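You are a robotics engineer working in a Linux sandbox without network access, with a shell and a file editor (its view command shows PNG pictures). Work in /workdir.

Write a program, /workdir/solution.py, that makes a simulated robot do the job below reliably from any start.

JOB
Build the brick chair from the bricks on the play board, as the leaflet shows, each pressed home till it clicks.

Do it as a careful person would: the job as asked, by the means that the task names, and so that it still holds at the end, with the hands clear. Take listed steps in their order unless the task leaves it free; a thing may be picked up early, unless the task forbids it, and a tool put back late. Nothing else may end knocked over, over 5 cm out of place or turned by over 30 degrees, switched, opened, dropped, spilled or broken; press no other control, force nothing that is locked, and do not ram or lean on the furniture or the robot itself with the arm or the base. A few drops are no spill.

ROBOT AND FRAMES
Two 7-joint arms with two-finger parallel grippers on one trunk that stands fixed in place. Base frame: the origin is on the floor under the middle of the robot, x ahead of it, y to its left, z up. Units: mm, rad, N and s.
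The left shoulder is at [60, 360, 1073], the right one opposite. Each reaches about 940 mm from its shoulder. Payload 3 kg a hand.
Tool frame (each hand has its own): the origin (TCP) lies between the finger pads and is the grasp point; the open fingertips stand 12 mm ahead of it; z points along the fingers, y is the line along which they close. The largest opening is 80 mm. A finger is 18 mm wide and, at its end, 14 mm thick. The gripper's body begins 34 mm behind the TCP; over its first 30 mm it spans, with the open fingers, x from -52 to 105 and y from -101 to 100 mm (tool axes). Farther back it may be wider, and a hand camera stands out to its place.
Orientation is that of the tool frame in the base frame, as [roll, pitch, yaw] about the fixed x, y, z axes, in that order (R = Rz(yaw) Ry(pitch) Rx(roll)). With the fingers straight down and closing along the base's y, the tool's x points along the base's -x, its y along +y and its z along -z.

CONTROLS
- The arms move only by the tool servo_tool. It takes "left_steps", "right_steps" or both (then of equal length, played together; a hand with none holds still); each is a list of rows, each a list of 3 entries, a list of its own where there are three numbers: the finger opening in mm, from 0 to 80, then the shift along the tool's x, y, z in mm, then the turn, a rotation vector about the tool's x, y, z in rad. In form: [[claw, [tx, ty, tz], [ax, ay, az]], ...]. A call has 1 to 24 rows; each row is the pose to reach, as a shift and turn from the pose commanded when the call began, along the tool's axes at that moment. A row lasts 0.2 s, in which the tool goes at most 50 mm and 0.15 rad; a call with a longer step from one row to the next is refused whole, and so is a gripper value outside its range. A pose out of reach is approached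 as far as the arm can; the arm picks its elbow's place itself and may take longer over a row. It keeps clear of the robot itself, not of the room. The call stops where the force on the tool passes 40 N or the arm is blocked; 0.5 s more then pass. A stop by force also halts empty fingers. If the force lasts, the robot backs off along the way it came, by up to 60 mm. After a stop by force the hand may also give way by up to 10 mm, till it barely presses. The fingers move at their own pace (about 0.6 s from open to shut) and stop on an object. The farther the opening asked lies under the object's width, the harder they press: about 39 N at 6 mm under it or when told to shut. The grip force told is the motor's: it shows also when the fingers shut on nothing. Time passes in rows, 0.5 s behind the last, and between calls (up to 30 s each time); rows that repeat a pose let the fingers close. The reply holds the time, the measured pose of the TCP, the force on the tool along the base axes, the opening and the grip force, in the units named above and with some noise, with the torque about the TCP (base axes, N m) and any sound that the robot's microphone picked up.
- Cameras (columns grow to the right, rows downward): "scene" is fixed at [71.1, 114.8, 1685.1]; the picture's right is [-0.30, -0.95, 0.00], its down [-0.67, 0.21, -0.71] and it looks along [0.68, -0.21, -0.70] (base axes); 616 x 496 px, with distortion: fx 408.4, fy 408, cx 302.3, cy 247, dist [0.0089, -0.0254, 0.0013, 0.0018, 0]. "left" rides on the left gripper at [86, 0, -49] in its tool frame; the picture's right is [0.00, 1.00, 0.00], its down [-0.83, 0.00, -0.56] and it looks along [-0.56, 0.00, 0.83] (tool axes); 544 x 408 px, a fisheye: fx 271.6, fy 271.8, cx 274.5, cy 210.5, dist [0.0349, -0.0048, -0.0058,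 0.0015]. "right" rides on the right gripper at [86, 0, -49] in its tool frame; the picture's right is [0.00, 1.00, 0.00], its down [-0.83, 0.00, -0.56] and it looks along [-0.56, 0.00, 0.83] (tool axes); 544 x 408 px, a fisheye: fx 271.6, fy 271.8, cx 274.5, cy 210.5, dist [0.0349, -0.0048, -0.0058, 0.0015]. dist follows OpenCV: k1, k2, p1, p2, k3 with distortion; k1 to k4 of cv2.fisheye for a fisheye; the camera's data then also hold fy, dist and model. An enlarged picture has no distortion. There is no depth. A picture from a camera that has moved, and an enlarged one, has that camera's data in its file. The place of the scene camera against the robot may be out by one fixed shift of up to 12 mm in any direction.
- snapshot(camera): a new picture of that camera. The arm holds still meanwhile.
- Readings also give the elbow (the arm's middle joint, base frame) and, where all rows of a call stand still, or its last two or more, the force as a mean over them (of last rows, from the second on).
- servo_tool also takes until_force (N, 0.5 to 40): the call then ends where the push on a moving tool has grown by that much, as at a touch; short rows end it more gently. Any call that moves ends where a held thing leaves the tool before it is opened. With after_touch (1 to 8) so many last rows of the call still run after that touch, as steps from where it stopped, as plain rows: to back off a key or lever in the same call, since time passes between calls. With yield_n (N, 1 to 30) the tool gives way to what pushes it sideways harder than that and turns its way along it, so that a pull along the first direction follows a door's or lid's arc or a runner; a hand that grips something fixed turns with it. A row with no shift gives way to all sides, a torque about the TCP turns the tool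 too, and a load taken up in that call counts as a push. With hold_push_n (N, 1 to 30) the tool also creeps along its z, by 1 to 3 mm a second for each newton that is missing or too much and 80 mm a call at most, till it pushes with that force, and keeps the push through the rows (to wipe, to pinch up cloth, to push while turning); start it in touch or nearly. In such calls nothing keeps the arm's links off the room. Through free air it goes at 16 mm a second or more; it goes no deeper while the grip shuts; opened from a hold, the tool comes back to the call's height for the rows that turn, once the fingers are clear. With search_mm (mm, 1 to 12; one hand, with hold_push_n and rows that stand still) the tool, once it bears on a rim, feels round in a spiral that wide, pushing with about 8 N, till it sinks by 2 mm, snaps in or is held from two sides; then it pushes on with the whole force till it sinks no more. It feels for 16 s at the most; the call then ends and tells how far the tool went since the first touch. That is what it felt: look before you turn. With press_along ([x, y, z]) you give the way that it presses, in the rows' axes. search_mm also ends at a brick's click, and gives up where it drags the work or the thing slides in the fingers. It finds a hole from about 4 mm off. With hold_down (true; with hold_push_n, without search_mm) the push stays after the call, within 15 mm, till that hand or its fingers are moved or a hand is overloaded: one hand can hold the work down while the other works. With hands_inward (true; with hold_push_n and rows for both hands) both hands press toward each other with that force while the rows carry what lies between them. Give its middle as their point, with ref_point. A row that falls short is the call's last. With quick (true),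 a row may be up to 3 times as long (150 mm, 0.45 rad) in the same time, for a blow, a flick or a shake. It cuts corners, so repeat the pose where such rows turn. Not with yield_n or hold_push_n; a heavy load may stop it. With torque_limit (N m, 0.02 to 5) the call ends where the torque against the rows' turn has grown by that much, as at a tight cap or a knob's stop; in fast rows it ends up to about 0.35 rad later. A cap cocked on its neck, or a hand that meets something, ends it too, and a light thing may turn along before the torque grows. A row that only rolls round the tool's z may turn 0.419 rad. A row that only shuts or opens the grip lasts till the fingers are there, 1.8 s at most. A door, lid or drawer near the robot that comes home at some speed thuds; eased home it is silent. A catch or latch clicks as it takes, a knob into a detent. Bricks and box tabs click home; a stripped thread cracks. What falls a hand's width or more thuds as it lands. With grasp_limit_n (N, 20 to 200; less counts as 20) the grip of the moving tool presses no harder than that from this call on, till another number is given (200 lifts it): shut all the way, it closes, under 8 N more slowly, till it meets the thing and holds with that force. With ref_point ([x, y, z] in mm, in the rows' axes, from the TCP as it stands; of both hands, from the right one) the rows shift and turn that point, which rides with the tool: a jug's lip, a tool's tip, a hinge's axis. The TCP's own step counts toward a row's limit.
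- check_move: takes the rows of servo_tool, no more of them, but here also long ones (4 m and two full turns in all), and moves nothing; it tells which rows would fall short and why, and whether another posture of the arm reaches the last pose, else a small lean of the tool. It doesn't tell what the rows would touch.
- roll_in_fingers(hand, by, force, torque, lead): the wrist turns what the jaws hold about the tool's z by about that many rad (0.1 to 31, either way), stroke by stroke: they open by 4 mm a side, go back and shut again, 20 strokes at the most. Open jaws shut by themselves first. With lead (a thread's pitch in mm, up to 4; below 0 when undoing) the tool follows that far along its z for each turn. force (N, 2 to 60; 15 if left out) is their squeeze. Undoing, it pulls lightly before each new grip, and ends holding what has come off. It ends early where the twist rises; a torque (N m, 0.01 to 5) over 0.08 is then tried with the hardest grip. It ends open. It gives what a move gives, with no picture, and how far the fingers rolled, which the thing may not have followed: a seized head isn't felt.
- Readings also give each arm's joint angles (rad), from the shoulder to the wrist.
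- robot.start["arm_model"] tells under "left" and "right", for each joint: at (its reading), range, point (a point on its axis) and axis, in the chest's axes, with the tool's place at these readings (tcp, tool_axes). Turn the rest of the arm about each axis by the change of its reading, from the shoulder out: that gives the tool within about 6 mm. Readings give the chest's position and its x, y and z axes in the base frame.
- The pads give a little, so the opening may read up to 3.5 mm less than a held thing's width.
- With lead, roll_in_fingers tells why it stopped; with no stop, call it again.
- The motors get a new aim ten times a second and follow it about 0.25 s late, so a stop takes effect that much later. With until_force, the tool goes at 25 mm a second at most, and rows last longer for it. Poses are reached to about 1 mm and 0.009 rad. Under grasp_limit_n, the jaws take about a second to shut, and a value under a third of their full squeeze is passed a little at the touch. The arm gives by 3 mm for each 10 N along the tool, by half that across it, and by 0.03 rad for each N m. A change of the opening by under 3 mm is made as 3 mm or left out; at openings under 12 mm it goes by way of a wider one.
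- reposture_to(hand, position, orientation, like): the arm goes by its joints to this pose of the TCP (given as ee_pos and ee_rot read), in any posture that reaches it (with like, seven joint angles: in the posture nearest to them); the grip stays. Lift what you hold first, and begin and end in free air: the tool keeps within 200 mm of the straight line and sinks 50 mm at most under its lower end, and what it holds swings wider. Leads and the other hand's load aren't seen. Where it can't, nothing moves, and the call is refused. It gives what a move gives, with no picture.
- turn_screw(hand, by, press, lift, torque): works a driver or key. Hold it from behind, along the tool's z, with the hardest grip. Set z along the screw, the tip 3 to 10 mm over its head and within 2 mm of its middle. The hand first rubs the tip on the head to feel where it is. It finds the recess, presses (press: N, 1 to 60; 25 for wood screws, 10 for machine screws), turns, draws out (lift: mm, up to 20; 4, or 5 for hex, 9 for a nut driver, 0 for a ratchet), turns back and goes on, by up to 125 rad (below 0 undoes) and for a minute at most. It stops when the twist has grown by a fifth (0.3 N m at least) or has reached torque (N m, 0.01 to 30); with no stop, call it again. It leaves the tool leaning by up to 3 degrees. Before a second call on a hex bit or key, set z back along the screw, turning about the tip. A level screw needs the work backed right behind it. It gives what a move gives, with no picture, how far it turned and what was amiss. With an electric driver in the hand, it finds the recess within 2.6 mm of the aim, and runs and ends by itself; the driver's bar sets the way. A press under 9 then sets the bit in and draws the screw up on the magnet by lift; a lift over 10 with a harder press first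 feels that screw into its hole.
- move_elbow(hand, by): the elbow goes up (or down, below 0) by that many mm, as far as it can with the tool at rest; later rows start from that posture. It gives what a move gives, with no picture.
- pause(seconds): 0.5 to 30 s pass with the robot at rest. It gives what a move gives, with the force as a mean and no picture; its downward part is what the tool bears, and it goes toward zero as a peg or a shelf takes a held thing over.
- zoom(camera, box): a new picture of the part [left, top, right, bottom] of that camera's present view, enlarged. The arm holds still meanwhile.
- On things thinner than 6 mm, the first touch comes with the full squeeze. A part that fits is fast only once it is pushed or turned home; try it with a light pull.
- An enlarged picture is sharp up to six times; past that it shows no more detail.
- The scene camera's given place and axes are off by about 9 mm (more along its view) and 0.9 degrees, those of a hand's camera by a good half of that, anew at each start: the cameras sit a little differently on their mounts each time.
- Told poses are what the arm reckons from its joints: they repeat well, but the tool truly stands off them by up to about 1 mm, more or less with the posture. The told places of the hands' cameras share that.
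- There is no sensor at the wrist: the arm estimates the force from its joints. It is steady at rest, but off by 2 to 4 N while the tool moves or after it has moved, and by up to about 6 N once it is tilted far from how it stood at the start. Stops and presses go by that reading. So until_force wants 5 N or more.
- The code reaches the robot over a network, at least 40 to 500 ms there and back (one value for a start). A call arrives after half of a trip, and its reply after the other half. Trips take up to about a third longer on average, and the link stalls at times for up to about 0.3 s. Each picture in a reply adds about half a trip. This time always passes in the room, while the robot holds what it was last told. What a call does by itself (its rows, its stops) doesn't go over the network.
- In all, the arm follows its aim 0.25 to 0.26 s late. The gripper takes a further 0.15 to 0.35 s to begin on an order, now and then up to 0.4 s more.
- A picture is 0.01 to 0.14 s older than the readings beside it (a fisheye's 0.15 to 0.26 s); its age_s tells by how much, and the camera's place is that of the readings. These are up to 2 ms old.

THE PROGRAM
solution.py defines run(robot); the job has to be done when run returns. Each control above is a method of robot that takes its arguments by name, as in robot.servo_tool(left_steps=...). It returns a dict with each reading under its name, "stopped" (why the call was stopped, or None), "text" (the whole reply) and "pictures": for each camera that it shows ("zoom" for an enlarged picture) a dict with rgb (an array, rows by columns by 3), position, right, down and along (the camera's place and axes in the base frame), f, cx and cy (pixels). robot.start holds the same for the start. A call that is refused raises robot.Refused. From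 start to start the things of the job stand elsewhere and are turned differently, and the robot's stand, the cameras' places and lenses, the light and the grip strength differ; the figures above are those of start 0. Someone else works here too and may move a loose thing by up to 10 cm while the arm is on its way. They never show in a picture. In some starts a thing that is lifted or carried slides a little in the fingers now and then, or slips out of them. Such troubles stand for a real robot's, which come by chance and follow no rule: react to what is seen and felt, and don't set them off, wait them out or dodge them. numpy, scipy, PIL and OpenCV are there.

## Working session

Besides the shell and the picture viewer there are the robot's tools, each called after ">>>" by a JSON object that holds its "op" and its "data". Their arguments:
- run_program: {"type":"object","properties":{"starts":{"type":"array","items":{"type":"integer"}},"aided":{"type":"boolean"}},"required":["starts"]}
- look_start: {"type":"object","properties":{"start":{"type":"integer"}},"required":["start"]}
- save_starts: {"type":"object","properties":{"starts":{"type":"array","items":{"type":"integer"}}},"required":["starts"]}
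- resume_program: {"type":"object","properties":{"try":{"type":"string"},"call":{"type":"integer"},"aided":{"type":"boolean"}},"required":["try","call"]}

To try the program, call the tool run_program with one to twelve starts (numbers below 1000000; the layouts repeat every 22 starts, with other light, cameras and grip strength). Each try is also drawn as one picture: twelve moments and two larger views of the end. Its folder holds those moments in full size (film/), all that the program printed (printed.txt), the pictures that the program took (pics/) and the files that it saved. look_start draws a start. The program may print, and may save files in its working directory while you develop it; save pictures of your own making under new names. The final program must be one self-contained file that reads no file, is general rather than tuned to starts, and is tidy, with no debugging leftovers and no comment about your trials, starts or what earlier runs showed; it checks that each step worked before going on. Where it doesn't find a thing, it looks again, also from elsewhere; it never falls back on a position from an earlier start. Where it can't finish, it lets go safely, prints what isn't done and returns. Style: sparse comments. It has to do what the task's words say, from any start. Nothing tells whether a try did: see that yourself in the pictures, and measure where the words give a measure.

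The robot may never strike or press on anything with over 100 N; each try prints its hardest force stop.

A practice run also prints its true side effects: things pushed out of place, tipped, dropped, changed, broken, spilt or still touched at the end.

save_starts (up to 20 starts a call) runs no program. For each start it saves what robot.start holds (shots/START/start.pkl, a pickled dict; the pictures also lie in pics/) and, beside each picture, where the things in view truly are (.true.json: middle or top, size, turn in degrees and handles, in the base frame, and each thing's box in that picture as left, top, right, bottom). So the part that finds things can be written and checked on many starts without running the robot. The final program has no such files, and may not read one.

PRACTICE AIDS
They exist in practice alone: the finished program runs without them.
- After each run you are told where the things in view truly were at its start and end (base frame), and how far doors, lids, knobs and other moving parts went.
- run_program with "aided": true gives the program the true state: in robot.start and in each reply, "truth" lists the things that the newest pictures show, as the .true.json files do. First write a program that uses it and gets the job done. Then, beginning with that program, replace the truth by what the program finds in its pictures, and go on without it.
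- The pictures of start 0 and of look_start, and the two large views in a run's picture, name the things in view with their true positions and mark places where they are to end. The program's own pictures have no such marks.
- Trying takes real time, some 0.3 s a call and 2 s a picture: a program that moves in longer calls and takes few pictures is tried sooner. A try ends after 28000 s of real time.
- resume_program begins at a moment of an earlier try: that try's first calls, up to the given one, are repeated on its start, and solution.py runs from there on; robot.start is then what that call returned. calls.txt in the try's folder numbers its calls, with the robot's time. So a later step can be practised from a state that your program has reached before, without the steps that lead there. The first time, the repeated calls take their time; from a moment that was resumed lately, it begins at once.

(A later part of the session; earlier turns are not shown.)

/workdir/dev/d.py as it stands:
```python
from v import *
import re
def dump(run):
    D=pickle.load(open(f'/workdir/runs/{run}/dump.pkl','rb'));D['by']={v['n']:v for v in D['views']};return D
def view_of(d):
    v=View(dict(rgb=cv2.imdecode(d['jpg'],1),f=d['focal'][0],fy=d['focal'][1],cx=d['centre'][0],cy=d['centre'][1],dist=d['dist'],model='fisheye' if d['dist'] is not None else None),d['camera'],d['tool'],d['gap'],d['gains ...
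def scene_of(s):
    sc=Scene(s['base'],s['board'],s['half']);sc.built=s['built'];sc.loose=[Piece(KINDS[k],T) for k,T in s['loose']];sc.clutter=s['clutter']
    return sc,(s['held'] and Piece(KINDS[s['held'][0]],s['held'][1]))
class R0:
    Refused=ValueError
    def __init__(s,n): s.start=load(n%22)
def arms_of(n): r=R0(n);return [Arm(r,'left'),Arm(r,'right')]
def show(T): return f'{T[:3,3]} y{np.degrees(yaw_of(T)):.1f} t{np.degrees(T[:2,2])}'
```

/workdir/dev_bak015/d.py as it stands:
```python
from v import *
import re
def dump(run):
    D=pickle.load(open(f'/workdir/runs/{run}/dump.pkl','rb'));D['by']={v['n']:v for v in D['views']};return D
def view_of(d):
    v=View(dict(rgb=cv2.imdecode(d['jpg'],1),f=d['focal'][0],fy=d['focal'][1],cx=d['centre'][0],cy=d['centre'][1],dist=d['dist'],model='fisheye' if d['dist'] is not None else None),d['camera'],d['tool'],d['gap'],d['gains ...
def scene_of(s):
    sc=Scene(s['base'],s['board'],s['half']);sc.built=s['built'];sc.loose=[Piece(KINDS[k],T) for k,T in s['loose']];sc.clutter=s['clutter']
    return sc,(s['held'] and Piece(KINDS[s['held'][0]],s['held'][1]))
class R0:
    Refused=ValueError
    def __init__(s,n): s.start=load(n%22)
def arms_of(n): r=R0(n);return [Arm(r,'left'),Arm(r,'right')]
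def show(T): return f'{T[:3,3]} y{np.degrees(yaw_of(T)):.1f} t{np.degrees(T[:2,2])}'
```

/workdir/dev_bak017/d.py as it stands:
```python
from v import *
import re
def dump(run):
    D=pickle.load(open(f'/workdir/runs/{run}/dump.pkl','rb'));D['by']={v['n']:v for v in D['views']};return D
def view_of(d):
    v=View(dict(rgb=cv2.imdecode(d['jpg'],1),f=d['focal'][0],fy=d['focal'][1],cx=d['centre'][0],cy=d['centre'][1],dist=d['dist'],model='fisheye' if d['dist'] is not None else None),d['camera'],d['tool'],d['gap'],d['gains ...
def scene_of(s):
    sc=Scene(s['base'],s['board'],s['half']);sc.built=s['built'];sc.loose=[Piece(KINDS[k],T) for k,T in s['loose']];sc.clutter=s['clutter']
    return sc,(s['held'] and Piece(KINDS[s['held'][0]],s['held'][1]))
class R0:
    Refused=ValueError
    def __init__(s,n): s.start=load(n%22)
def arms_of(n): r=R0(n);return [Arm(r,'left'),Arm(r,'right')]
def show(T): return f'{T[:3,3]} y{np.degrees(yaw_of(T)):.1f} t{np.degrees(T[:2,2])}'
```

>>> {"op": "run_program", "data": {"starts": [121,122,123,124,125,126,127,128,129,130,131,132]}}

```text
start 121: the program ran to its end; ended at 786 s after 615 calls; force stops 0; side effects: none; picture: runs/021_start121/film.png
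truly, at the start (base frame, mm): green base plate middle [568.0, -105.0, 794.0], turned -46.0 degrees; brown two-by-two brick middle [600.0, 13.0, 801.0], turned 86.0 degrees; brown two-by-two brick middle [596.0, -208.0, 801.0], turned 47.0 degrees; brown two-by-two brick middle [599.0, 230.0, 801.0], turned 168.0 degrees; brown two-by-two brick middle [779.0, -238.0, 801.0], turned 162.0 degrees; yellow two-by-eight brick middle [777.0, -130.0, 801.0], turned 133.0 degrees; yellow two-by-eight brick middle [696.0, 72.0, 801.0], turned -127.0 degrees; red two-by-six building plate middle [555.0, 82.0, 794.0], turned -142.0 degrees; red two-by-six building plate middle [648.0, 174.0, 794.0], turned -136.0 degrees; yellow two-by-two brick middle [517.0, -11.0, 801.0], turned -167.0 degrees; yellow two-by-two brick middle [671.0, -38.0, 801.0], turned 73.0 degrees; orange two-by-six building plate middle [407.0, 0.0, 794.0], turned -46.0 degrees; yellow two-by-two brick middle [669.0, -236.0, 801.0], turned 119.0 degrees; yellow two-by-two brick middle [712.0, -288.0, 801.0], turned 28.0 degrees; orange two-by-six brick middle [448.0, 39.0, 801.0], turned -47.0 degrees; tennis ball middle [657.0, 282.0, 813.0], turned -44.0 degrees
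truly, at the end (base frame, mm): green base plate middle [577.0, -104.0, 794.0], turned -47.0 degrees; brown two-by-two brick middle [564.0, -160.0, 807.0], turned 43.0 degrees; brown two-by-two brick middle [634.0, -94.0, 807.0], turned 43.0 degrees; brown two-by-two brick middle [590.0, -48.0, 807.0], turned 133.0 degrees; brown two-by-two brick middle [520.0, -113.0, 807.0], turned 133.0 degrees; yellow two-by-eight brick middle [555.0, -80.0, 826.0], turned 43.0 degrees; yellow two-by-eight brick middle [599.0, -127.0, 826.0], turned -137.0 degrees; red two-by-six building plate middle [577.0, -104.0, 839.0], turned -47.0 degrees; red two-by-six building plate middle [612.0, -71.0, 839.0], turned -47.0 degrees; yellow two-by-two brick middle [564.0, -160.0, 871.0], turned -137.0 degrees; yellow two-by-two brick middle [520.0, -113.0, 871.0], turned 43.0 degrees; orange two-by-six building plate middle [542.0, -137.0, 858.0], turned -47.0 degrees; yellow two-by-two brick middle [520.0, -113.0, 846.0], turned 43.0 degrees; yellow two-by-two brick middle [564.0, -160.0, 846.0], turned 43.0 degrees; orange two-by-six brick middle [542.0, -137.0, 890.0], turned -47.0 degrees; charging stand middle [459.0, 531.0, 826.0], turned -45.0 degrees
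truly, parts that move: storage box left latch turns from 0 (shut) to 120 (open) degrees: -0 at the start, -0 to -0 on the way, -0 at the end
Trying again: the fingers did not get round the yellow 2x2 brick
The chair is built.

start 122: the program ran to its end; ended at 947 s after 761 calls; force stops 0; side effects: none; picture: runs/021_start122/film.png
truly, at the start (base frame, mm): green base plate middle [611.0, -65.0, 794.0], turned -153.0 degrees; brown two-by-two brick middle [548.0, 216.0, 801.0], turned -143.0 degrees; brown two-by-two brick middle [565.0, 78.0, 801.0], turned 7.0 degrees; brown two-by-two brick middle [553.0, 304.0, 796.0], turned 123.0 degrees; brown two-by-two brick middle [887.0, 84.0, 801.0], turned -28.0 degrees; yellow two-by-eight brick middle [838.0, -22.0, 801.0], turned 134.0 degrees; yellow two-by-eight brick middle [690.0, 41.0, 801.0], turned -48.0 degrees; red two-by-six building plate middle [616.0, 239.0, 794.0], turned -66.0 degrees; red two-by-six building plate middle [669.0, 310.0, 794.0], turned -33.0 degrees; yellow two-by-two brick middle [842.0, -128.0, 801.0], turned 65.0 degrees; yellow two-by-two brick middle [438.0, 87.0, 801.0], turned -87.0 degrees; orange two-by-six building plate middle [766.0, 199.0, 794.0], turned -134.0 degrees; yellow two-by-two brick middle [645.0, 147.0, 801.0], turned -125.0 degrees; yellow two-by-two brick middle [748.0, -56.0, 801.0], turned -104.0 degrees; orange two-by-six brick middle [506.0, 138.0, 801.0], turned -46.0 degrees; tennis ball middle [709.0, 384.0, 813.0], turned -39.0 degrees
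truly, at the end (base frame, mm): green base plate middle [655.0, -6.0, 794.0], turned -151.0 degrees; brown two-by-two brick middle [650.0, -63.0, 807.0], turned -151.0 degrees; brown two-by-two brick middle [706.0, -33.0, 807.0], turned 29.0 degrees; brown two-by-two brick middle [660.0, 52.0, 807.0], turned 119.0 degrees; brown two-by-two brick middle [604.0, 21.0, 807.0], turned 29.0 degrees; yellow two-by-eight brick middle [627.0, -21.0, 826.0], turned -61.0 degrees; yellow two-by-eight brick middle [683.0, 9.0, 826.0], turned -61.0 degrees; red two-by-six building plate middle [655.0, -6.0, 839.0], turned -151.0 degrees; red two-by-six building plate middle [632.0, 36.0, 839.0], turned -151.0 degrees; yellow two-by-two brick middle [650.0, -63.0, 871.0], turned 29.0 degrees; yellow two-by-two brick middle [650.0, -63.0, 846.0], turned -61.0 degrees; orange two-by-six building plate middle [678.0, -48.0, 858.0], turned -151.0 degrees; yellow two-by-two brick middle [706.0, -33.0, 871.0], turned -61.0 degrees; yellow two-by-two brick middle [706.0, -33.0, 846.0], turned -151.0 degrees; orange two-by-six brick middle [678.0, -48.0, 890.0], turned -151.0 degrees
truly, parts that move: storage box left latch turns from 0 (shut) to 120 (open) degrees: -0 at the start, -0 to -0 on the way, -0 at the end
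Trying again: the yellow 2x8 brick is not where it was seen
The chair is built.

start 123: the program ran to its end; ended at 775 s after 646 calls; force stops 0; side effects: none; picture: runs/021_start123/film.png
truly, at the start (base frame, mm): green base plate middle [624.0, -149.0, 794.0], turned 133.0 degrees; brown two-by-two brick middle [714.0, 173.0, 801.0], turned -154.0 degrees; brown two-by-two brick middle [824.0, -163.0, 801.0], turned 9.0 degrees; brown two-by-two brick middle [655.0, 287.0, 792.0], turned -76.0 degrees; brown two-by-two brick middle [865.0, -202.0, 801.0], turned 156.0 degrees; yellow two-by-eight brick middle [794.0, -293.0, 801.0], turned 41.0 degrees; yellow two-by-eight brick middle [622.0, 105.0, 801.0], turned -46.0 degrees; red two-by-six building plate middle [448.0, -21.0, 790.0], turned 128.0 degrees; red two-by-six building plate middle [755.0, 83.0, 794.0], turned 131.0 degrees; yellow two-by-two brick middle [683.0, -255.0, 792.0], turned 148.0 degrees; yellow two-by-two brick middle [692.0, -31.0, 801.0], turned -150.0 degrees; orange two-by-six building plate middle [579.0, -68.0, 794.0], turned 48.0 degrees; yellow two-by-two brick middle [750.0, -226.0, 801.0], turned -66.0 degrees; yellow two-by-two brick middle [802.0, 113.0, 801.0], turned 161.0 degrees; orange two-by-six brick middle [480.0, 59.0, 801.0], turned -52.0 degrees; tennis ball middle [747.0, 337.0, 813.0], turned -44.0 degrees
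truly, at the end (base frame, mm): green base plate middle [705.0, -147.0, 794.0], turned 131.0 degrees; brown two-by-two brick middle [648.0, -154.0, 807.0], turned -139.0 degrees; brown two-by-two brick middle [690.0, -202.0, 807.0], turned -49.0 degrees; brown two-by-two brick middle [721.0, -91.0, 807.0], turned -139.0 degrees; brown two-by-two brick middle [762.0, -140.0, 807.0], turned -139.0 degrees; yellow two-by-eight brick middle [726.0, -171.0, 826.0], turned 41.0 degrees; yellow two-by-eight brick middle [684.0, -122.0, 826.0], turned -139.0 degrees; red two-by-six building plate middle [705.0, -147.0, 839.0], turned 131.0 degrees; red two-by-six building plate middle [741.0, -115.0, 839.0], turned 131.0 degrees; yellow two-by-two brick middle [690.0, -202.0, 846.0], turned 41.0 degrees; yellow two-by-two brick middle [648.0, -154.0, 846.0], turned 131.0 degrees; orange two-by-six building plate middle [669.0, -178.0, 858.0], turned 131.0 degrees; yellow two-by-two brick middle [690.0, -202.0, 871.0], turned 41.0 degrees; yellow two-by-two brick middle [648.0, -154.0, 871.0], turned 131.0 degrees; orange two-by-six brick middle [669.0, -178.0, 891.0], turned -49.0 degrees; charging stand middle [530.0, 530.0, 826.0], turned -45.0 degrees
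truly, parts that move: storage box left latch turns from 0 (shut) to 120 (open) degrees: -0 at the start, -0 to -0 on the way, -0 at the end
The chair is built.

start 124: the program ran to its end; ended at 759 s after 705 calls; force stops 0; side effects: none; picture: runs/021_start124/film.png
truly, at the start (base frame, mm): green base plate middle [671.0, -42.0, 794.0], turned -44.0 degrees; brown two-by-two brick middle [606.0, 121.0, 801.0], turned 139.0 degrees; brown two-by-two brick middle [732.0, -199.0, 801.0], turned 131.0 degrees; brown two-by-two brick middle [612.0, 267.0, 800.0], turned 6.0 degrees; brown two-by-two brick middle [729.0, 111.0, 801.0], turned 41.0 degrees; yellow two-by-eight brick middle [864.0, -183.0, 801.0], turned 40.0 degrees; yellow two-by-eight brick middle [628.0, 45.0, 801.0], turned 33.0 degrees; red two-by-six building plate middle [628.0, 178.0, 794.0], turned 137.0 degrees; red two-by-six building plate middle [696.0, 203.0, 794.0], turned -19.0 degrees; yellow two-by-two brick middle [520.0, 127.0, 801.0], turned 156.0 degrees; yellow two-by-two brick middle [560.0, 83.0, 801.0], turned -173.0 degrees; orange two-by-six building plate middle [467.0, 39.0, 793.0], turned -76.0 degrees; yellow two-by-two brick middle [785.0, 249.0, 792.0], turned 164.0 degrees; yellow two-by-two brick middle [814.0, 44.0, 801.0], turned 90.0 degrees; orange two-by-six brick middle [821.0, 139.0, 801.0], turned 38.0 degrees; tennis ball middle [747.0, 366.0, 813.0], turned -55.0 degrees
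truly, at the end (base frame, mm): green base plate middle [682.0, -50.0, 794.0], turned -44.0 degrees; brown two-by-two brick middle [626.0, -63.0, 807.0], turned 136.0 degrees; brown two-by-two brick middle [672.0, -107.0, 807.0], turned 136.0 degrees; brown two-by-two brick middle [692.0, 6.0, 807.0], turned 46.0 degrees; brown two-by-two brick middle [739.0, -38.0, 807.0], turned 46.0 degrees; yellow two-by-eight brick middle [659.0, -28.0, 826.0], turned 46.0 degrees; yellow two-by-eight brick middle [705.0, -72.0, 826.0], turned 46.0 degrees; red two-by-six building plate middle [715.0, -16.0, 839.0], turned 136.0 degrees; red two-by-six building plate middle [682.0, -50.0, 839.0], turned -44.0 degrees; yellow two-by-two brick middle [626.0, -63.0, 845.0], turned 136.0 degrees; yellow two-by-two brick middle [672.0, -107.0, 846.0], turned 136.0 degrees; orange two-by-six building plate middle [649.0, -85.0, 858.0], turned -44.0 degrees; yellow two-by-two brick middle [672.0, -107.0, 871.0], turned 136.0 degrees; yellow two-by-two brick middle [626.0, -63.0, 871.0], turned -134.0 degrees; orange two-by-six brick middle [649.0, -85.0, 890.0], turned 136.0 degrees; charging stand middle [530.0, 601.0, 826.0], turned -45.0 degrees
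truly, parts that move: scale tare button slides from 0 (shut) to 2 (open) mm: -0 at the start, -0 to -0 on the way, -0 at the end; storage box left latch turns from 0 (shut) to 120 (open) degrees: -0 at the start, -0 to -0 on the way, -0 at the end
Trying again: the yellow 2x2 brick is not where it was seen
The chair is built.

start 125: the program ran to its end; ended at 949 s after 720 calls; force stops 0; side effects: none; picture: runs/021_start125/film.png
truly, at the start (base frame, mm): green base plate middle [641.0, 77.0, 794.0], turned -92.0 degrees; brown two-by-two brick middle [636.0, 352.0, 801.0], turned 131.0 degrees; brown two-by-two brick middle [816.0, 215.0, 801.0], turned 74.0 degrees; brown two-by-two brick middle [522.0, 286.0, 797.0], turned -135.0 degrees; brown two-by-two brick middle [815.0, -41.0, 801.0], turned 25.0 degrees; yellow two-by-eight brick middle [864.0, 22.0, 801.0], turned 133.0 degrees; yellow two-by-eight brick middle [713.0, 170.0, 801.0], turned 133.0 degrees; red two-by-six building plate middle [466.0, 147.0, 794.0], turned -73.0 degrees; red two-by-six building plate middle [775.0, 314.0, 791.0], turned 136.0 degrees; yellow two-by-two brick middle [697.0, -122.0, 797.0], turned 104.0 degrees; yellow two-by-two brick middle [628.0, 253.0, 801.0], turned -25.0 degrees; orange two-by-six building plate middle [687.0, -48.0, 794.0], turned -136.0 degrees; yellow two-by-two brick middle [884.0, 87.0, 801.0], turned -118.0 degrees; yellow two-by-two brick middle [757.0, -92.0, 801.0], turned -144.0 degrees; orange two-by-six brick middle [533.0, 187.0, 801.0], turned -46.0 degrees; play board middle [721.0, 113.0, 784.0], turned -45.0 degrees
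truly, at the end (base frame, mm): green base plate middle [653.0, 73.0, 794.0], turned -91.0 degrees; brown two-by-two brick middle [700.0, 40.0, 807.0], turned 89.0 degrees; brown two-by-two brick middle [701.0, 105.0, 807.0], turned -1.0 degrees; brown two-by-two brick middle [605.0, 106.0, 807.0], turned 179.0 degrees; brown two-by-two brick middle [604.0, 42.0, 807.0], turned 89.0 degrees; yellow two-by-eight brick middle [652.0, 41.0, 826.0], turned 179.0 degrees; yellow two-by-eight brick middle [653.0, 105.0, 826.0], turned 179.0 degrees; red two-by-six building plate middle [653.0, 73.0, 839.0], turned -91.0 degrees; red two-by-six building plate middle [605.0, 74.0, 839.0], turned 89.0 degrees; yellow two-by-two brick middle [700.0, 41.0, 871.0], turned 89.0 degrees; yellow two-by-two brick middle [701.0, 104.0, 846.0], turned -1.0 degrees; orange two-by-six building plate middle [701.0, 72.0, 858.0], turned -91.0 degrees; yellow two-by-two brick middle [701.0, 104.0, 871.0], turned 179.0 degrees; yellow two-by-two brick middle [700.0, 40.0, 846.0], turned 179.0 degrees; orange two-by-six brick middle [701.0, 72.0, 890.0], turned -91.0 degrees
Trying again: the orange 2x6 plate is not where it was seen
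Trying again: the fingers did not get round the red 2x6 plate
Trying again: the fingers did not get round the red 2x6 plate
The chair is built.

start 126: the program ran to its end; ended at 737 s after 623 calls; force stops 0; side effects: none; picture: runs/021_start126/film.png
truly, at the start (base frame, mm): green base plate middle [655.0, -21.0, 794.0], turned -44.0 degrees; brown two-by-two brick middle [742.0, 250.0, 801.0], turned 113.0 degrees; brown two-by-two brick middle [814.0, -173.0, 801.0], turned -91.0 degrees; brown two-by-two brick middle [648.0, 93.0, 801.0], turned -86.0 degrees; brown two-by-two brick middle [748.0, -231.0, 798.0], turned 15.0 degrees; yellow two-by-eight brick middle [865.0, -40.0, 801.0], turned 134.0 degrees; yellow two-by-eight brick middle [712.0, 105.0, 801.0], turned 134.0 degrees; red two-by-six building plate middle [652.0, 231.0, 794.0], turned 111.0 degrees; red two-by-six building plate middle [817.0, 179.0, 794.0], turned 174.0 degrees; yellow two-by-two brick middle [889.0, -154.0, 798.0], turned -16.0 degrees; yellow two-by-two brick middle [448.0, 149.0, 797.0], turned -2.0 degrees; orange two-by-six building plate middle [468.0, 66.0, 794.0], turned 16.0 degrees; yellow two-by-two brick middle [639.0, 342.0, 797.0], turned 46.0 degrees; yellow two-by-two brick middle [831.0, -111.0, 801.0], turned 27.0 degrees; orange two-by-six brick middle [531.0, 119.0, 801.0], turned -45.0 degrees; tennis ball middle [717.0, 380.0, 813.0], turned -25.0 degrees
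truly, at the end (base frame, mm): green base plate middle [666.0, -22.0, 794.0], turned -45.0 degrees; brown two-by-two brick middle [677.0, 35.0, 807.0], turned 135.0 degrees; brown two-by-two brick middle [609.0, -33.0, 807.0], turned -135.0 degrees; brown two-by-two brick middle [655.0, -78.0, 807.0], turned -135.0 degrees; brown two-by-two brick middle [722.0, -10.0, 807.0], turned -45.0 degrees; yellow two-by-eight brick middle [688.0, -44.0, 826.0], turned -135.0 degrees; yellow two-by-eight brick middle [643.0, 1.0, 826.0], turned 45.0 degrees; red two-by-six building plate middle [666.0, -22.0, 839.0], turned 135.0 degrees; red two-by-six building plate middle [700.0, 12.0, 839.0], turned 135.0 degrees; yellow two-by-two brick middle [655.0, -78.0, 846.0], turned -45.0 degrees; yellow two-by-two brick middle [655.0, -78.0, 871.0], turned 45.0 degrees; orange two-by-six building plate middle [632.0, -56.0, 858.0], turned 135.0 degrees; yellow two-by-two brick middle [609.0, -33.0, 871.0], turned -45.0 degrees; yellow two-by-two brick middle [609.0, -33.0, 846.0], turned 45.0 degrees; orange two-by-six brick middle [632.0, -56.0, 890.0], turned -45.0 degrees; charging stand middle [530.0, 601.0, 826.0], turned -45.0 degrees
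truly, parts that move: storage box left latch turns from 0 (shut) to 120 (open) degrees: -0 at the start, -0 to -0 on the way, -0 at the end
Trying again: the right hand was stopped on its way: out of reach
Trying again: the right hand finds no free way
Trying again: the right hand finds no free way
The chair is built.

start 127: the program ran to its end; ended at 781 s after 574 calls; force stops 0; side effects: none; picture: runs/021_start127/film.png
truly, at the start (base frame, mm): green base plate middle [579.0, -25.0, 794.0], turned -48.0 degrees; brown two-by-two brick middle [599.0, 330.0, 801.0], turned 41.0 degrees; brown two-by-two brick middle [604.0, -121.0, 801.0], turned -22.0 degrees; brown two-by-two brick middle [371.0, 56.0, 792.0], turned 144.0 degrees; brown two-by-two brick middle [658.0, 40.0, 801.0], turned 66.0 degrees; yellow two-by-eight brick middle [787.0, -56.0, 801.0], turned 131.0 degrees; yellow two-by-eight brick middle [751.0, 161.0, 801.0], turned -114.0 degrees; red two-by-six building plate middle [486.0, 227.0, 794.0], turned -71.0 degrees; red two-by-six building plate middle [674.0, 236.0, 794.0], turned -135.0 degrees; yellow two-by-two brick middle [753.0, -106.0, 801.0], turned -154.0 degrees; yellow two-by-two brick middle [563.0, 103.0, 801.0], turned -135.0 degrees; orange two-by-six building plate middle [420.0, 85.0, 794.0], turned -48.0 degrees; yellow two-by-two brick middle [721.0, -195.0, 801.0], turned 136.0 degrees; yellow two-by-two brick middle [786.0, -162.0, 801.0], turned 1.0 degrees; orange two-by-six brick middle [463.0, 122.0, 801.0], turned -49.0 degrees; play board middle [648.0, 41.0, 784.0], turned -47.0 degrees
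truly, at the end (base frame, mm): green base plate middle [583.0, -28.0, 794.0], turned -48.0 degrees; brown two-by-two brick middle [596.0, 28.0, 807.0], turned -48.0 degrees; brown two-by-two brick middle [640.0, -19.0, 807.0], turned -47.0 degrees; brown two-by-two brick middle [526.0, -36.0, 807.0], turned 132.0 degrees; brown two-by-two brick middle [569.0, -84.0, 807.0], turned 42.0 degrees; yellow two-by-eight brick middle [561.0, -4.0, 826.0], turned 42.0 degrees; yellow two-by-eight brick middle [604.0, -51.0, 826.0], turned -138.0 degrees; red two-by-six building plate middle [583.0, -28.0, 839.0], turned -48.0 degrees; red two-by-six building plate middle [618.0, 5.0, 839.0], turned 132.0 degrees; yellow two-by-two brick middle [526.0, -36.0, 871.0], turned -48.0 degrees; yellow two-by-two brick middle [569.0, -84.0, 845.0], turned 133.0 degrees; orange two-by-six building plate middle [547.0, -60.0, 858.0], turned -48.0 degrees; yellow two-by-two brick middle [526.0, -36.0, 846.0], turned 132.0 degrees; yellow two-by-two brick middle [569.0, -84.0, 871.0], turned -48.0 degrees; orange two-by-six brick middle [547.0, -60.0, 890.0], turned -48.0 degrees
truly, parts that move: storage box left latch turns from 0 (shut) to 120 (open) degrees: -0 at the start, -0 to -0 on the way, -0 at the end
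Trying again: the yellow 2x2 brick is not where it was seen
The chair is built.

start 128: the program ran to its end; ended at 1226 s after 962 calls; force stops 1, the hardest at 40 N; side effects: none; picture: runs/021_start128/film.png
truly, at the start (base frame, mm): green base plate middle [664.0, 74.0, 794.0], turned 142.0 degrees; brown two-by-two brick middle [422.0, 182.0, 801.0], turned -52.0 degrees; brown two-by-two brick middle [774.0, -32.0, 801.0], turned -83.0 degrees; brown two-by-two brick middle [767.0, 200.0, 801.0], turned 75.0 degrees; brown two-by-two brick middle [846.0, -49.0, 801.0], turned -16.0 degrees; yellow two-by-eight brick middle [900.0, 133.0, 801.0], turned -116.0 degrees; yellow two-by-eight brick middle [696.0, 179.0, 801.0], turned 136.0 degrees; red two-by-six building plate middle [619.0, 326.0, 794.0], turned 35.0 degrees; red two-by-six building plate middle [726.0, 292.0, 794.0], turned -131.0 degrees; yellow two-by-two brick middle [653.0, -59.0, 801.0], turned 166.0 degrees; yellow two-by-two brick middle [579.0, 235.0, 801.0], turned -149.0 degrees; orange two-by-six building plate middle [471.0, 116.0, 794.0], turned 72.0 degrees; yellow two-by-two brick middle [877.0, 9.0, 801.0], turned -10.0 degrees; yellow two-by-two brick middle [787.0, -105.0, 801.0], turned -131.0 degrees; orange two-by-six brick middle [516.0, 189.0, 801.0], turned -44.0 degrees; tennis ball middle [730.0, 430.0, 813.0], turned -57.0 degrees
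truly, at the end (base frame, mm): green base plate middle [670.0, 67.0, 794.0], turned 142.0 degrees; brown two-by-two brick middle [615.0, 48.0, 807.0], turned -38.0 degrees; brown two-by-two brick middle [725.0, 85.0, 807.0], turned -128.0 degrees; brown two-by-two brick middle [666.0, 9.0, 807.0], turned 52.0 degrees; brown two-by-two brick middle [674.0, 124.0, 807.0], turned -38.0 degrees; yellow two-by-eight brick middle [645.0, 86.0, 826.0], turned -128.0 degrees; yellow two-by-eight brick middle [695.0, 47.0, 826.0], turned 52.0 degrees; red two-by-six building plate middle [699.0, 105.0, 839.0], turned -38.0 degrees; red two-by-six building plate middle [670.0, 67.0, 839.0], turned -38.0 degrees; yellow two-by-two brick middle [615.0, 48.0, 871.0], turned 142.0 degrees; yellow two-by-two brick middle [666.0, 9.0, 846.0], turned 142.0 degrees; orange two-by-six building plate middle [641.0, 29.0, 858.0], turned 142.0 degrees; yellow two-by-two brick middle [666.0, 9.0, 871.0], turned -128.0 degrees; yellow two-by-two brick middle [615.0, 48.0, 846.0], turned -128.0 degrees; orange two-by-six brick middle [641.0, 29.0, 890.0], turned -38.0 degrees
truly, parts that move: storage box left latch turns from 0 (shut) to 120 (open) degrees: -0 at the start, -0 to -0 on the way, -0 at the end
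The chair is built.

start 129: the program ran to its end; ended at 765 s after 655 calls; force stops 0; side effects: none; picture: runs/021_start129/film.png
truly, at the start (base frame, mm): green base plate middle [907.0, -64.0, 794.0], turned 164.0 degrees; brown two-by-two brick middle [623.0, -54.0, 801.0], turned -148.0 degrees; brown two-by-two brick middle [810.0, 95.0, 801.0], turned 17.0 degrees; brown two-by-two brick middle [627.0, 190.0, 792.0], turned -43.0 degrees; brown two-by-two brick middle [815.0, -234.0, 801.0], turned -108.0 degrees; yellow two-by-eight brick middle [867.0, -324.0, 798.0], turned -152.0 degrees; yellow two-by-eight brick middle [749.0, -7.0, 801.0], turned 133.0 degrees; red two-by-six building plate middle [651.0, 89.0, 794.0], turned 136.0 degrees; red two-by-six building plate middle [742.0, 85.0, 794.0], turned 129.0 degrees; yellow two-by-two brick middle [627.0, 32.0, 801.0], turned -53.0 degrees; yellow two-by-two brick middle [682.0, -76.0, 801.0], turned 148.0 degrees; orange two-by-six building plate middle [528.0, -29.0, 794.0], turned -46.0 degrees; yellow two-by-two brick middle [740.0, 161.0, 801.0], turned -142.0 degrees; yellow two-by-two brick middle [735.0, -245.0, 801.0], turned -34.0 degrees; orange two-by-six brick middle [641.0, -166.0, 801.0], turned 143.0 degrees; tennis ball middle [780.0, 264.0, 813.0], turned -42.0 degrees
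truly, at the end (base frame, mm): green base plate middle [753.0, -129.0, 794.0], turned 165.0 degrees; brown two-by-two brick middle [710.0, -167.0, 807.0], turned 165.0 degrees; brown two-by-two brick middle [735.0, -75.0, 807.0], turned 75.0 degrees; brown two-by-two brick middle [797.0, -92.0, 807.0], turned -105.0 degrees; brown two-by-two brick middle [771.0, -184.0, 807.0], turned -105.0 degrees; yellow two-by-eight brick middle [722.0, -121.0, 826.0], turned -105.0 degrees; yellow two-by-eight brick middle [784.0, -138.0, 826.0], turned -105.0 degrees; red two-by-six building plate middle [753.0, -129.0, 839.0], turned -15.0 degrees; red two-by-six building plate middle [766.0, -83.0, 839.0], turned 165.0 degrees; yellow two-by-two brick middle [771.0, -184.0, 846.0], turned -105.0 degrees; yellow two-by-two brick middle [771.0, -184.0, 871.0], turned -105.0 degrees; orange two-by-six building plate middle [741.0, -176.0, 858.0], turned 165.0 degrees; yellow two-by-two brick middle [710.0, -167.0, 871.0], turned -105.0 degrees; yellow two-by-two brick middle [710.0, -167.0, 846.0], turned -15.0 degrees; orange two-by-six brick middle [741.0, -176.0, 890.0], turned 165.0 degrees; charging stand middle [566.0, 495.0, 826.0], turned -45.0 degrees
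The chair is built.

start 130: the program ran to its end; ended at 959 s after 852 calls; force stops 0; side effects: none; picture: runs/021_start130/film.png
truly, at the start (base frame, mm): green base plate middle [641.0, -152.0, 794.0], turned 54.0 degrees; brown two-by-two brick middle [580.0, 131.0, 801.0], turned 46.0 degrees; brown two-by-two brick middle [531.0, -42.0, 801.0], turned -70.0 degrees; brown two-by-two brick middle [733.0, -57.0, 801.0], turned 52.0 degrees; brown two-by-two brick middle [752.0, -132.0, 801.0], turned -140.0 degrees; yellow two-by-eight brick middle [825.0, -126.0, 801.0], turned 130.0 degrees; yellow two-by-eight brick middle [640.0, 254.0, 801.0], turned -45.0 degrees; red two-by-six building plate middle [768.0, 164.0, 792.0], turned 17.0 degrees; red two-by-six building plate middle [701.0, 101.0, 794.0], turned -37.0 degrees; yellow two-by-two brick middle [808.0, -183.0, 801.0], turned 43.0 degrees; yellow two-by-two brick middle [665.0, 25.0, 801.0], turned -68.0 degrees; orange two-by-six building plate middle [411.0, 37.0, 794.0], turned 135.0 degrees; yellow two-by-two brick middle [762.0, 9.0, 801.0], turned 116.0 degrees; yellow two-by-two brick middle [709.0, -254.0, 801.0], turned 71.0 degrees; orange two-by-six brick middle [475.0, 85.0, 801.0], turned -71.0 degrees; tennis ball middle [691.0, 304.0, 813.0], turned -48.0 degrees
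truly, at the end (base frame, mm): green base plate middle [658.0, -151.0, 794.0], turned 53.0 degrees; brown two-by-two brick middle [600.0, -148.0, 807.0], turned 53.0 degrees; brown two-by-two brick middle [638.0, -97.0, 807.0], turned -127.0 degrees; brown two-by-two brick middle [677.0, -206.0, 807.0], turned 53.0 degrees; brown two-by-two brick middle [715.0, -154.0, 807.0], turned -127.0 degrees; yellow two-by-eight brick middle [677.0, -126.0, 826.0], turned 143.0 degrees; yellow two-by-eight brick middle [639.0, -177.0, 826.0], turned 143.0 degrees; red two-by-six building plate middle [619.0, -123.0, 839.0], turned -127.0 degrees; red two-by-six building plate middle [658.0, -151.0, 839.0], turned -127.0 degrees; yellow two-by-two brick middle [715.0, -154.0, 846.0], turned -37.0 degrees; yellow two-by-two brick middle [677.0, -206.0, 846.0], turned -37.0 degrees; orange two-by-six building plate middle [696.0, -180.0, 858.0], turned 53.0 degrees; yellow two-by-two brick middle [716.0, -154.0, 871.0], turned 143.0 degrees; yellow two-by-two brick middle [677.0, -206.0, 871.0], turned -37.0 degrees; orange two-by-six brick middle [696.0, -180.0, 890.0], turned -127.0 degrees; charging stand middle [495.0, 566.0, 826.0], turned -45.0 degrees
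Trying again: the yellow 2x2 brick lies less handy than it seemed
The chair is built.

start 131: the program ran to its end; ended at 1050 s after 709 calls; force stops 0; side effects: none; picture: runs/021_start131/film.png
truly, at the start (base frame, mm): green base plate middle [655.0, -167.0, 794.0], turned -45.0 degrees; brown two-by-two brick middle [785.0, 102.0, 797.0], turned -95.0 degrees; brown two-by-two brick middle [689.0, -333.0, 796.0], turned 130.0 degrees; brown two-by-two brick middle [815.0, 35.0, 801.0], turned 10.0 degrees; brown two-by-two brick middle [776.0, -363.0, 801.0], turned 32.0 degrees; yellow two-by-eight brick middle [874.0, -100.0, 801.0], turned 31.0 degrees; yellow two-by-eight brick middle [713.0, -43.0, 801.0], turned 133.0 degrees; red two-by-six building plate middle [597.0, 124.0, 794.0], turned -135.0 degrees; red two-by-six building plate middle [675.0, 88.0, 794.0], turned 26.0 degrees; yellow two-by-two brick middle [837.0, -325.0, 801.0], turned -40.0 degrees; yellow two-by-two brick middle [784.0, -29.0, 801.0], turned 141.0 degrees; orange two-by-six building plate middle [455.0, -90.0, 792.0], turned 97.0 degrees; yellow two-by-two brick middle [623.0, -62.0, 801.0], turned -16.0 degrees; yellow two-by-two brick middle [671.0, -271.0, 801.0], turned -31.0 degrees; orange two-by-six brick middle [534.0, -25.0, 801.0], turned -46.0 degrees; tennis ball middle [731.0, 225.0, 813.0], turned -39.0 degrees
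truly, at the end (base frame, mm): green base plate middle [659.0, -169.0, 794.0], turned -46.0 degrees; brown two-by-two brick middle [671.0, -112.0, 807.0], turned 134.0 degrees; brown two-by-two brick middle [602.0, -180.0, 807.0], turned 134.0 degrees; brown two-by-two brick middle [716.0, -158.0, 807.0], turned -136.0 degrees; brown two-by-two brick middle [647.0, -225.0, 807.0], turned 44.0 degrees; yellow two-by-eight brick middle [681.0, -192.0, 826.0], turned -136.0 degrees; yellow two-by-eight brick middle [637.0, -146.0, 826.0], turned 44.0 degrees; red two-by-six building plate middle [693.0, -135.0, 839.0], turned -46.0 degrees; red two-by-six building plate middle [659.0, -169.0, 839.0], turned 134.0 degrees; yellow two-by-two brick middle [647.0, -225.0, 846.0], turned -46.0 degrees; yellow two-by-two brick middle [602.0, -180.0, 845.0], turned 135.0 degrees; orange two-by-six building plate middle [625.0, -202.0, 858.0], turned 134.0 degrees; yellow two-by-two brick middle [603.0, -180.0, 871.0], turned -46.0 degrees; yellow two-by-two brick middle [647.0, -225.0, 871.0], turned -136.0 degrees; orange two-by-six brick middle [625.0, -202.0, 890.0], turned -46.0 degrees; charging stand middle [530.0, 460.0, 826.0], turned -45.0 degrees
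The chair is built.

start 132: the program ran to its end; ended at 905 s after 783 calls; force stops 0; side effects: none; picture: runs/021_start132/film.png
truly, at the start (base frame, mm): green base plate middle [532.0, -51.0, 794.0], turned -27.0 degrees; brown two-by-two brick middle [658.0, -1.0, 801.0], turned -9.0 degrees; brown two-by-two brick middle [772.0, -174.0, 801.0], turned 124.0 degrees; brown two-by-two brick middle [648.0, 222.0, 801.0], turned 158.0 degrees; brown two-by-two brick middle [724.0, 178.0, 801.0], turned 64.0 degrees; yellow two-by-eight brick middle [844.0, -139.0, 801.0], turned 160.0 degrees; yellow two-by-eight brick middle [653.0, 86.0, 801.0], turned 133.0 degrees; red two-by-six building plate middle [556.0, 182.0, 794.0], turned 136.0 degrees; red two-by-six building plate middle [683.0, 135.0, 794.0], turned -42.0 degrees; yellow two-by-two brick middle [723.0, -76.0, 801.0], turned 82.0 degrees; yellow two-by-two brick middle [560.0, 330.0, 792.0], turned 141.0 degrees; orange two-by-six building plate middle [432.0, 65.0, 794.0], turned -46.0 degrees; yellow two-by-two brick middle [627.0, -204.0, 796.0], turned -116.0 degrees; yellow two-by-two brick middle [682.0, -129.0, 801.0], turned 79.0 degrees; orange two-by-six brick middle [448.0, 129.0, 801.0], turned -31.0 degrees; tennis ball middle [664.0, 377.0, 813.0], turned -45.0 degrees
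truly, at the end (base frame, mm): green base plate middle [577.0, 13.0, 794.0], turned -25.0 degrees; brown two-by-two brick middle [585.0, -44.0, 807.0], turned -25.0 degrees; brown two-by-two brick middle [527.0, -16.0, 807.0], turned 155.0 degrees; brown two-by-two brick middle [568.0, 71.0, 807.0], turned -25.0 degrees; brown two-by-two brick middle [626.0, 43.0, 807.0], turned -115.0 degrees; yellow two-by-eight brick middle [548.0, 27.0, 826.0], turned -115.0 degrees; yellow two-by-eight brick middle [606.0, 0.0, 826.0], turned 65.0 degrees; red two-by-six building plate middle [577.0, 13.0, 839.0], turned 155.0 degrees; red two-by-six building plate middle [597.0, 57.0, 839.0], turned -25.0 degrees; yellow two-by-two brick middle [585.0, -44.0, 846.0], turned 65.0 degrees; yellow two-by-two brick middle [528.0, -16.0, 871.0], turned -25.0 degrees; orange two-by-six building plate middle [557.0, -30.0, 858.0], turned -25.0 degrees; yellow two-by-two brick middle [528.0, -16.0, 846.0], turned -115.0 degrees; yellow two-by-two brick middle [585.0, -44.0, 871.0], turned 155.0 degrees; orange two-by-six brick middle [557.0, -30.0, 890.0], turned -25.0 degrees; charging stand middle [460.0, 601.0, 826.0], turned -45.0 degrees
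truly, parts that move: storage box left latch turns from 0 (shut) to 120 (open) degrees: -0 at the start, -0 to -0 on the way, -0 at the end
Trying again: the yellow 2x8 brick is not home
The chair is built.
```

View /workdir/runs/021_start128/film.png

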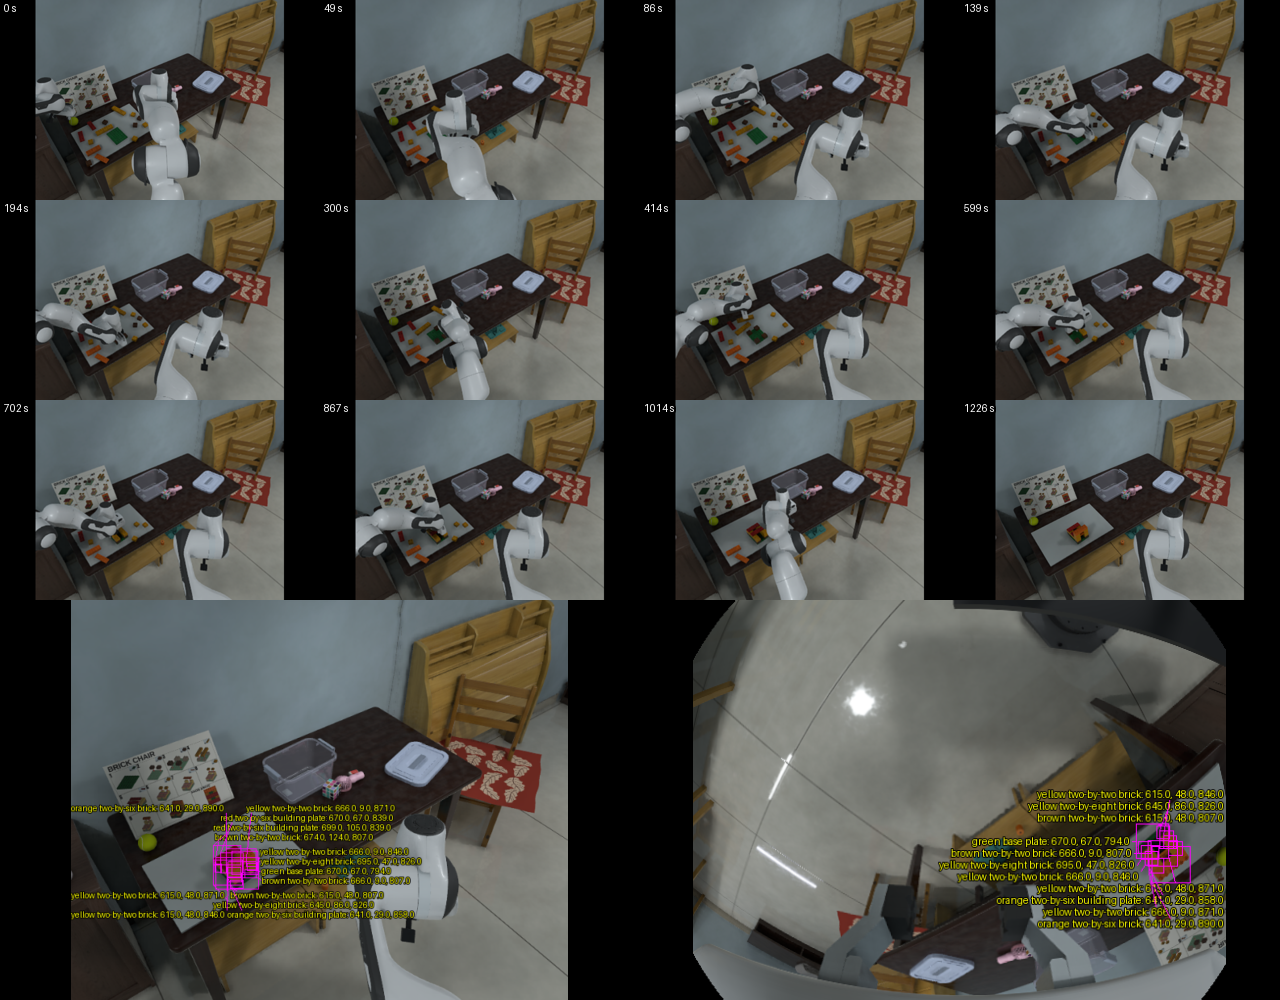

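```bash
cd /workdir; ls runs/021_start128 runs/021_start128/film; cat /tmp/r_same.txt | cut -c1-150; cat /tmp/r_moved.txt | cut -c1-150; ps aux | grep sim.py | head -3
```

```text
runs/021_start128:
calls.txt
film
film.png
pics
printed.txt
solution.py

runs/021_start128/film:
00_0s.png
01_49s.png
02_86s.png
03_139s.png
04_194s.png
05_300s.png
06_414s.png
07_599s.png
08_702s.png
09_867s.png
10_1014s.png
11_1226s.png
same 0 st 1 ok 53s 1 2 3 4 Lo6 Do6 Lo6 5 6 7 8 9 10 11 12 13 14
same 1 st 3 ok 53s Dg8 1 2 3 4 Ly2 Dr6 Ly8 5 6 7 8 9 10 11 12 13 14
same 2 st 5 ok 32s 1 2 3 4 Ly8 5 6 7 Lo6 8 9 10 11 12 13 14
same 3 st 6 ok 94s 1 2 3 4 Ly8 Ly8 Ly2 5 6 7 8 9 10 11 12 13 14
same 4 st 7 ok 125s 1 2 3 Lb2 4 Lo6 Ly8 Ly8 Dr6 Lr6 5 6 7 8 Ly2 9 10 11 12 13 14
same 5 st 8 ok 19s 1 2 3 4 5 6 7 8 Ly2 9 10 11 12 13 14
same 6 st 13 ok 33s Dg8 1 2 3 4 Lr6 5 6 7 8 Ly2 Ly2 9 10 11 12 13 14
same 7 st 14 ok 23s 1 2 3 4 Ly2 5 6 7 8 9 10 11 12 13 14
same 8 st 15 ok 33s 1 2 3 4 Ly8 Ly2 Dr6 5 Lo6 6 7 8 9 10 11 12 13 14
same 9 st 16 ok 31s 1 2 3 4 Ly8 Ly2 5 6 7 8 9 10 11 12 13 14
same 10 st 17 ok 21s 1 2 3 4 5 6 7 8 9 10 11 12 13 14
same 11 st 18 ok 27s 1 2 3 Ly8 Lb2 4 Dy8 Ly8 Ly2 5 6 7 8 9 10 11 12 13 14
same 12 st 19 ok 28s Ly8 Lo6 Dg8 1 2 3 4 5 6 7 8 9 10 11 12 13 14
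same 13 st 20 ok 25s 1 2 3 4 Ly8 Ly8 5 6 7 8 9 Ly2 10 11 12 13 14
same 14 st 44 ok 38s Dg8 1 2 3 4 Lr6 5 6 7 8 9 10 11 12 13 14
same 15 st 46 ok 31s 1 2 3 Ly2 Lb2 4 5 6 7 Lr6 8 9 10 11 12 13 14
same 16 st 48 ok 21s 1 2 3 4 5 6 7 8 9 10 11 12 13 14
same 17 st 53 ok 30s Dg8 1 2 3 4 5 6 7 8 9 10 Lo6 11 12 13 14
same 18 st 54 ok 24s 1 2 3 4 Ly2 5 Ly8 6 7 8 9 10 11 12 13 14
same 19 st 55 ok 21s 1 2 3 4 5 6 7 8 9 10 11 12 13 14
same 20 st 56 ok 60s Ly8 Dg8 1 2 3 Lb2 4 Ly8 Lr6 5 6 7 8 Ly2 9 10 11 12 13 14
same 21 st 57 ok 34s 1 2 Lb2 3 Lb2 4 5 6 7 8 Ly2 Ly2 9 10 11 12 13 14
same 22 st 58 ok 24s 1 2 3 4 Ly2 5 6 7 8 9 10 11 12 13 14
same 23 st 59 ok 44s 1 2 3 4 Ly8 Ly2 Dr6 5 Lo6 6 7 8 9 10 11 12 13 14
same 24 st 60 ok 22s 1 2 3 4 Ly8 Ly2 5 6 7 8 9 10 11 12 13 14
same 25 st 62 ok 36s 1 2 3 Ly8 Lb2 4 Dy8 Ly8 Ly2 5 6 7 8 9 10 11 12 13 14
same 26 st 63 ok 52s Dg8 Ly8 Ly2 Dg8 1 2 3 4 Lo6 5 6 7 8 9 10 11 12 Ly2 13 14
same 27 st 65 ok 38s 1 2 3 Lb2 4 Ly8 5 6 7 Ly2 8 Ly2 9 10 11 12 13 14
same 28 st 66 ok 32s Dg8 1 2 3 4 Lr6 5 6 7 8 9 10 11 12 13 14
same 29 st 67 ok 68s 1 2 3 4 Lo6 Do6 Lo6 5 6 7 8 9 10 11 12 13 14
same 30 st 68 ok 14s 1 2 3 4 5 6 7 Lr6 8 9 10 11 12 13 14
same 31 st 78 ok 34s Ly8 Dg8 1 2 3 Lb2 4 Ly8 Lr6 5 6 7 8 Ly2 9 10 11 12 13 14
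moved 200 st 15 ok 25s Dg8 1 2 3 Lb2 4 Ly8 Dr6 Ly2 5 6 7 8 9 10 11 12 13 14
moved 201 st 16 ok 16s 1 2 3 4 Ly8 Ly2 5 6 7 8 9 Lo6 10 11 12 13 14
moved 202 st 17 ok 12s 1 2 3 4 5 6 7 8 9 10 11 12 13 14
moved 203 st 18 ok 33s 1 2 Lb2 Dy2 Ly2 3 Ly8 Lb2 4 Dy8 Ly8 5 6 7 8 Ly2 9 10 11 12 13 14
moved 204 st 19 ok 60s Dg8 Dg8 Ly8 Ly2 Dg8 1 Lo6 2 3 4 5 6 7 8 9 10 11 12 13 14
moved 205 st 20 ok 102s 1 2 3 4 Ly8 Ly8 5 6 7 8 Ly2 9 Ly2 10 11 12 13 14
moved 206 st 44 ok 79s Dg8 1 2 Ly8 Lb2 3 4 Lr6 5 6 7 8 9 10 11 12 13 14
moved 207 st 46 ok 21s 1 2 3 Ly2 Lb2 4 5 6 7 8 9 10 11 12 13 14
moved 208 st 48 ok 23s 1 2 3 4 5 Ly8 6 7 8 9 10 11 12 13 14
moved 209 st 53 ok 32s Dg8 1 2 3 Lb2 4 5 6 7 8 9 10 Lo6 11 12 13 14
moved 210 st 54 ok 23s 1 2 3 4 Ly2 5 Ly8 6 7 8 9 10 11 12 13 14
moved 211 st 55 ok 15s 1 2 3 4 5 6 7 8 9 10 11 12 13 14
moved 212 st 56 ok 49s Ly8 Dg8 1 2 3 Lb2 4 Ly8 Lr6 5 6 7 8 Ly2 9 10 11 12 13 14
moved 213 st 57 ok 35s 1 2 Lb2 3 Lb2 4 5 6 7 8 Ly2 Ly2 9 10 11 Ly2 12 13 14
moved 214 st 58 ok 32s Dg8 1 2 3 4 Ly2 5 6 7 8 9 10 11 12 Ly2 13 14
moved 215 st 59 ok 28s 1 2 3 4 Ly8 Ly2 Dr6 5 Lo6 6 7 8 9 10 11 12 13 14
moved 216 st 60 ok 19s 1 2 3 4 Ly8 Ly2 5 6 7 8 9 10 11 12 13 14
moved 217 st 62 ok 36s 1 2 3 Ly8 Lb2 4 Dy8 Ly8 Ly8 Ly2 5 6 7 8 9 10 11 12 13 14
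moved 218 st 63 ok 48s Dg8 Lo6 Ly8 Ly2 Dg8 1 2 3 Ly2 Lb2 4 5 6 7 8 9 10 11 12 Ly2 13 14
moved 219 st 65 FAIL the brown 2x2 brick would not go on 69s 1 2 3 Ly2 Ly8 Ly8 Ly8 Ly8 Ly8 Ly8 Ly8 Ly8 Ly8 Ly8 Ly8 Ly8 Ly8 Ly8 Ly8 Ly8 Ly8 Ly8 Ly8 Ly8
moved 220 st 66 ok 56s Dg8 1 2 3 4 Lr6 Ly8 Ly8 5 6 7 8 9 10 11 12 13 14
moved 221 st 67 ok 24s 1 2 3 4 Ly8 5 6 7 8 9 10 11 12 13 14
moved 222 st 68 ok 32s 1 2 3 4 5 6 7 Lr6 8 Ly2 9 10 11 12 13 14
moved 223 st 78 ok 67s Ly8 Dg8 1 2 3 Lb2 4 Ly8 Lr6 5 6 7 8 Ly2 9 10 11 12 13 14
moved 224 st 1 ok 92s 1 2 3 4 Lo6 Do6 Lo6 5 6 7 8 9 10 11 12 13 14
moved 225 st 3 FAIL [the yellow 2x8 brick cannot be moved] 165s Dg8 1 2 3 4 Ly2 Dr6 Dy8 5 [the yellow 2x8 brick cannot be moved] S [the yellow 2x8 bri
moved 226 st 5 ok 21s 1 2 3 4 Dy8 Ly8 5 6 7 Lo6 8 9 10 11 12 13 14
moved 227 st 6 ok 26s Lb2 Dg8 1 2 3 4 Ly8 Ly8 Ly2 5 6 7 8 9 10 11 12 13 14
moved 228 st 7 ok 51s 1 2 3 Lb2 4 Lo6 Ly8 Ly8 Dr6 Lr6 5 6 7 8 9 10 11 12 13 14
moved 229 st 8 ok 9s 1 2 3 4 5 6 7 8 9 10 11 12 13 14
moved 230 st 13 ok 22s Ly2 Dg8 1 2 3 4 Lr6 5 6 Lo6 7 8 Ly2 9 10 11 12 13 14
moved 231 st 14 ok 25s Dg8 1 2 3 4 Lr6 Ly2 5 6 7 8 9 10 11 12 Ly2 13 14
moved 232 st 15 ok 18s 1 2 3 4 Ly8 Ly2 Dr6 5 Lo6 6 7 8 9 10 11 12 13 14
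moved 233 st 16 ok 22s Dg8 1 2 3 4 Ly2 Ly8 Ly2 5 6 7 8 9 10 11 12 13 14
moved 234 st 17 ok 13s Dg8 1 2 3 4 5 6 7 8 9 10 11 12 13 14
moved 235 st 18 ok 17s Dg8 1 2 3 Lb2 4 Dy8 Ly8 5 6 7 8 9 10 11 12 13 14
moved 236 st 19 ok 22s Ly8 Lo6 Dg8 1 2 3 4 5 6 7 8 9 10 11 Ly2 12 Ly2 13 14
moved 237 st 20 ok 11s 1 2 3 4 5 6 7 8 9 Ly2 10 11 12 13 14
moved 238 st 44 FAIL [the brown 2x2 brick cannot be moved] 37s 1 2 3 Lo6 [the brown 2x2 brick cannot be moved] S [the brown 2x2 brick cannot be moved]
moved 239 st 46 ok 22s 1 2 Lb2 3 Ly2 Lr6 4 5 6 7 8 9 10 11 12 13 14
moved 240 st 48 ok 12s 1 2 3 4 5 6 7 8 9 10 11 12 13 14
moved 241 st 53 ok 14s 1 2 3 4 5 6 7 8 9 10 Lo6 11 12 13 14
moved 242 st 54 ok 12s 1 2 3 4 Ly2 5 6 7 8 9 10 11 12 13 14
moved 243 st 55 FAIL [the brown 2x2 brick cannot be moved] 29s 1 2 3 [the brown 2x2 brick cannot be moved] S [the brown 2x2 brick cannot be moved] S [
moved 244 st 56 ok 25s Ly8 Dg8 1 2 3 Lb2 4 Ly8 5 6 7 Lr6 8 Ly2 9 10 11 12 13 14
moved 245 st 57 ok 30s Ly2 Dg8 1 2 Lb2 3 Lb2 4 5 6 7 Lr6 8 9 Ly2 Lo6 10 11 12 13 14
moved 246 st 58 ok 13s 1 2 3 4 Ly2 5 6 7 8 9 10 11 12 13 14
agent     8522  0.0  0.0   7696  3316 ?        S    19:41   0:00 timeout 3000 python sim.py moved range(200,250)
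agent     8891  0.0  0.0   4320  2676 ?        S    20:09   0:00 grep sim.py
```

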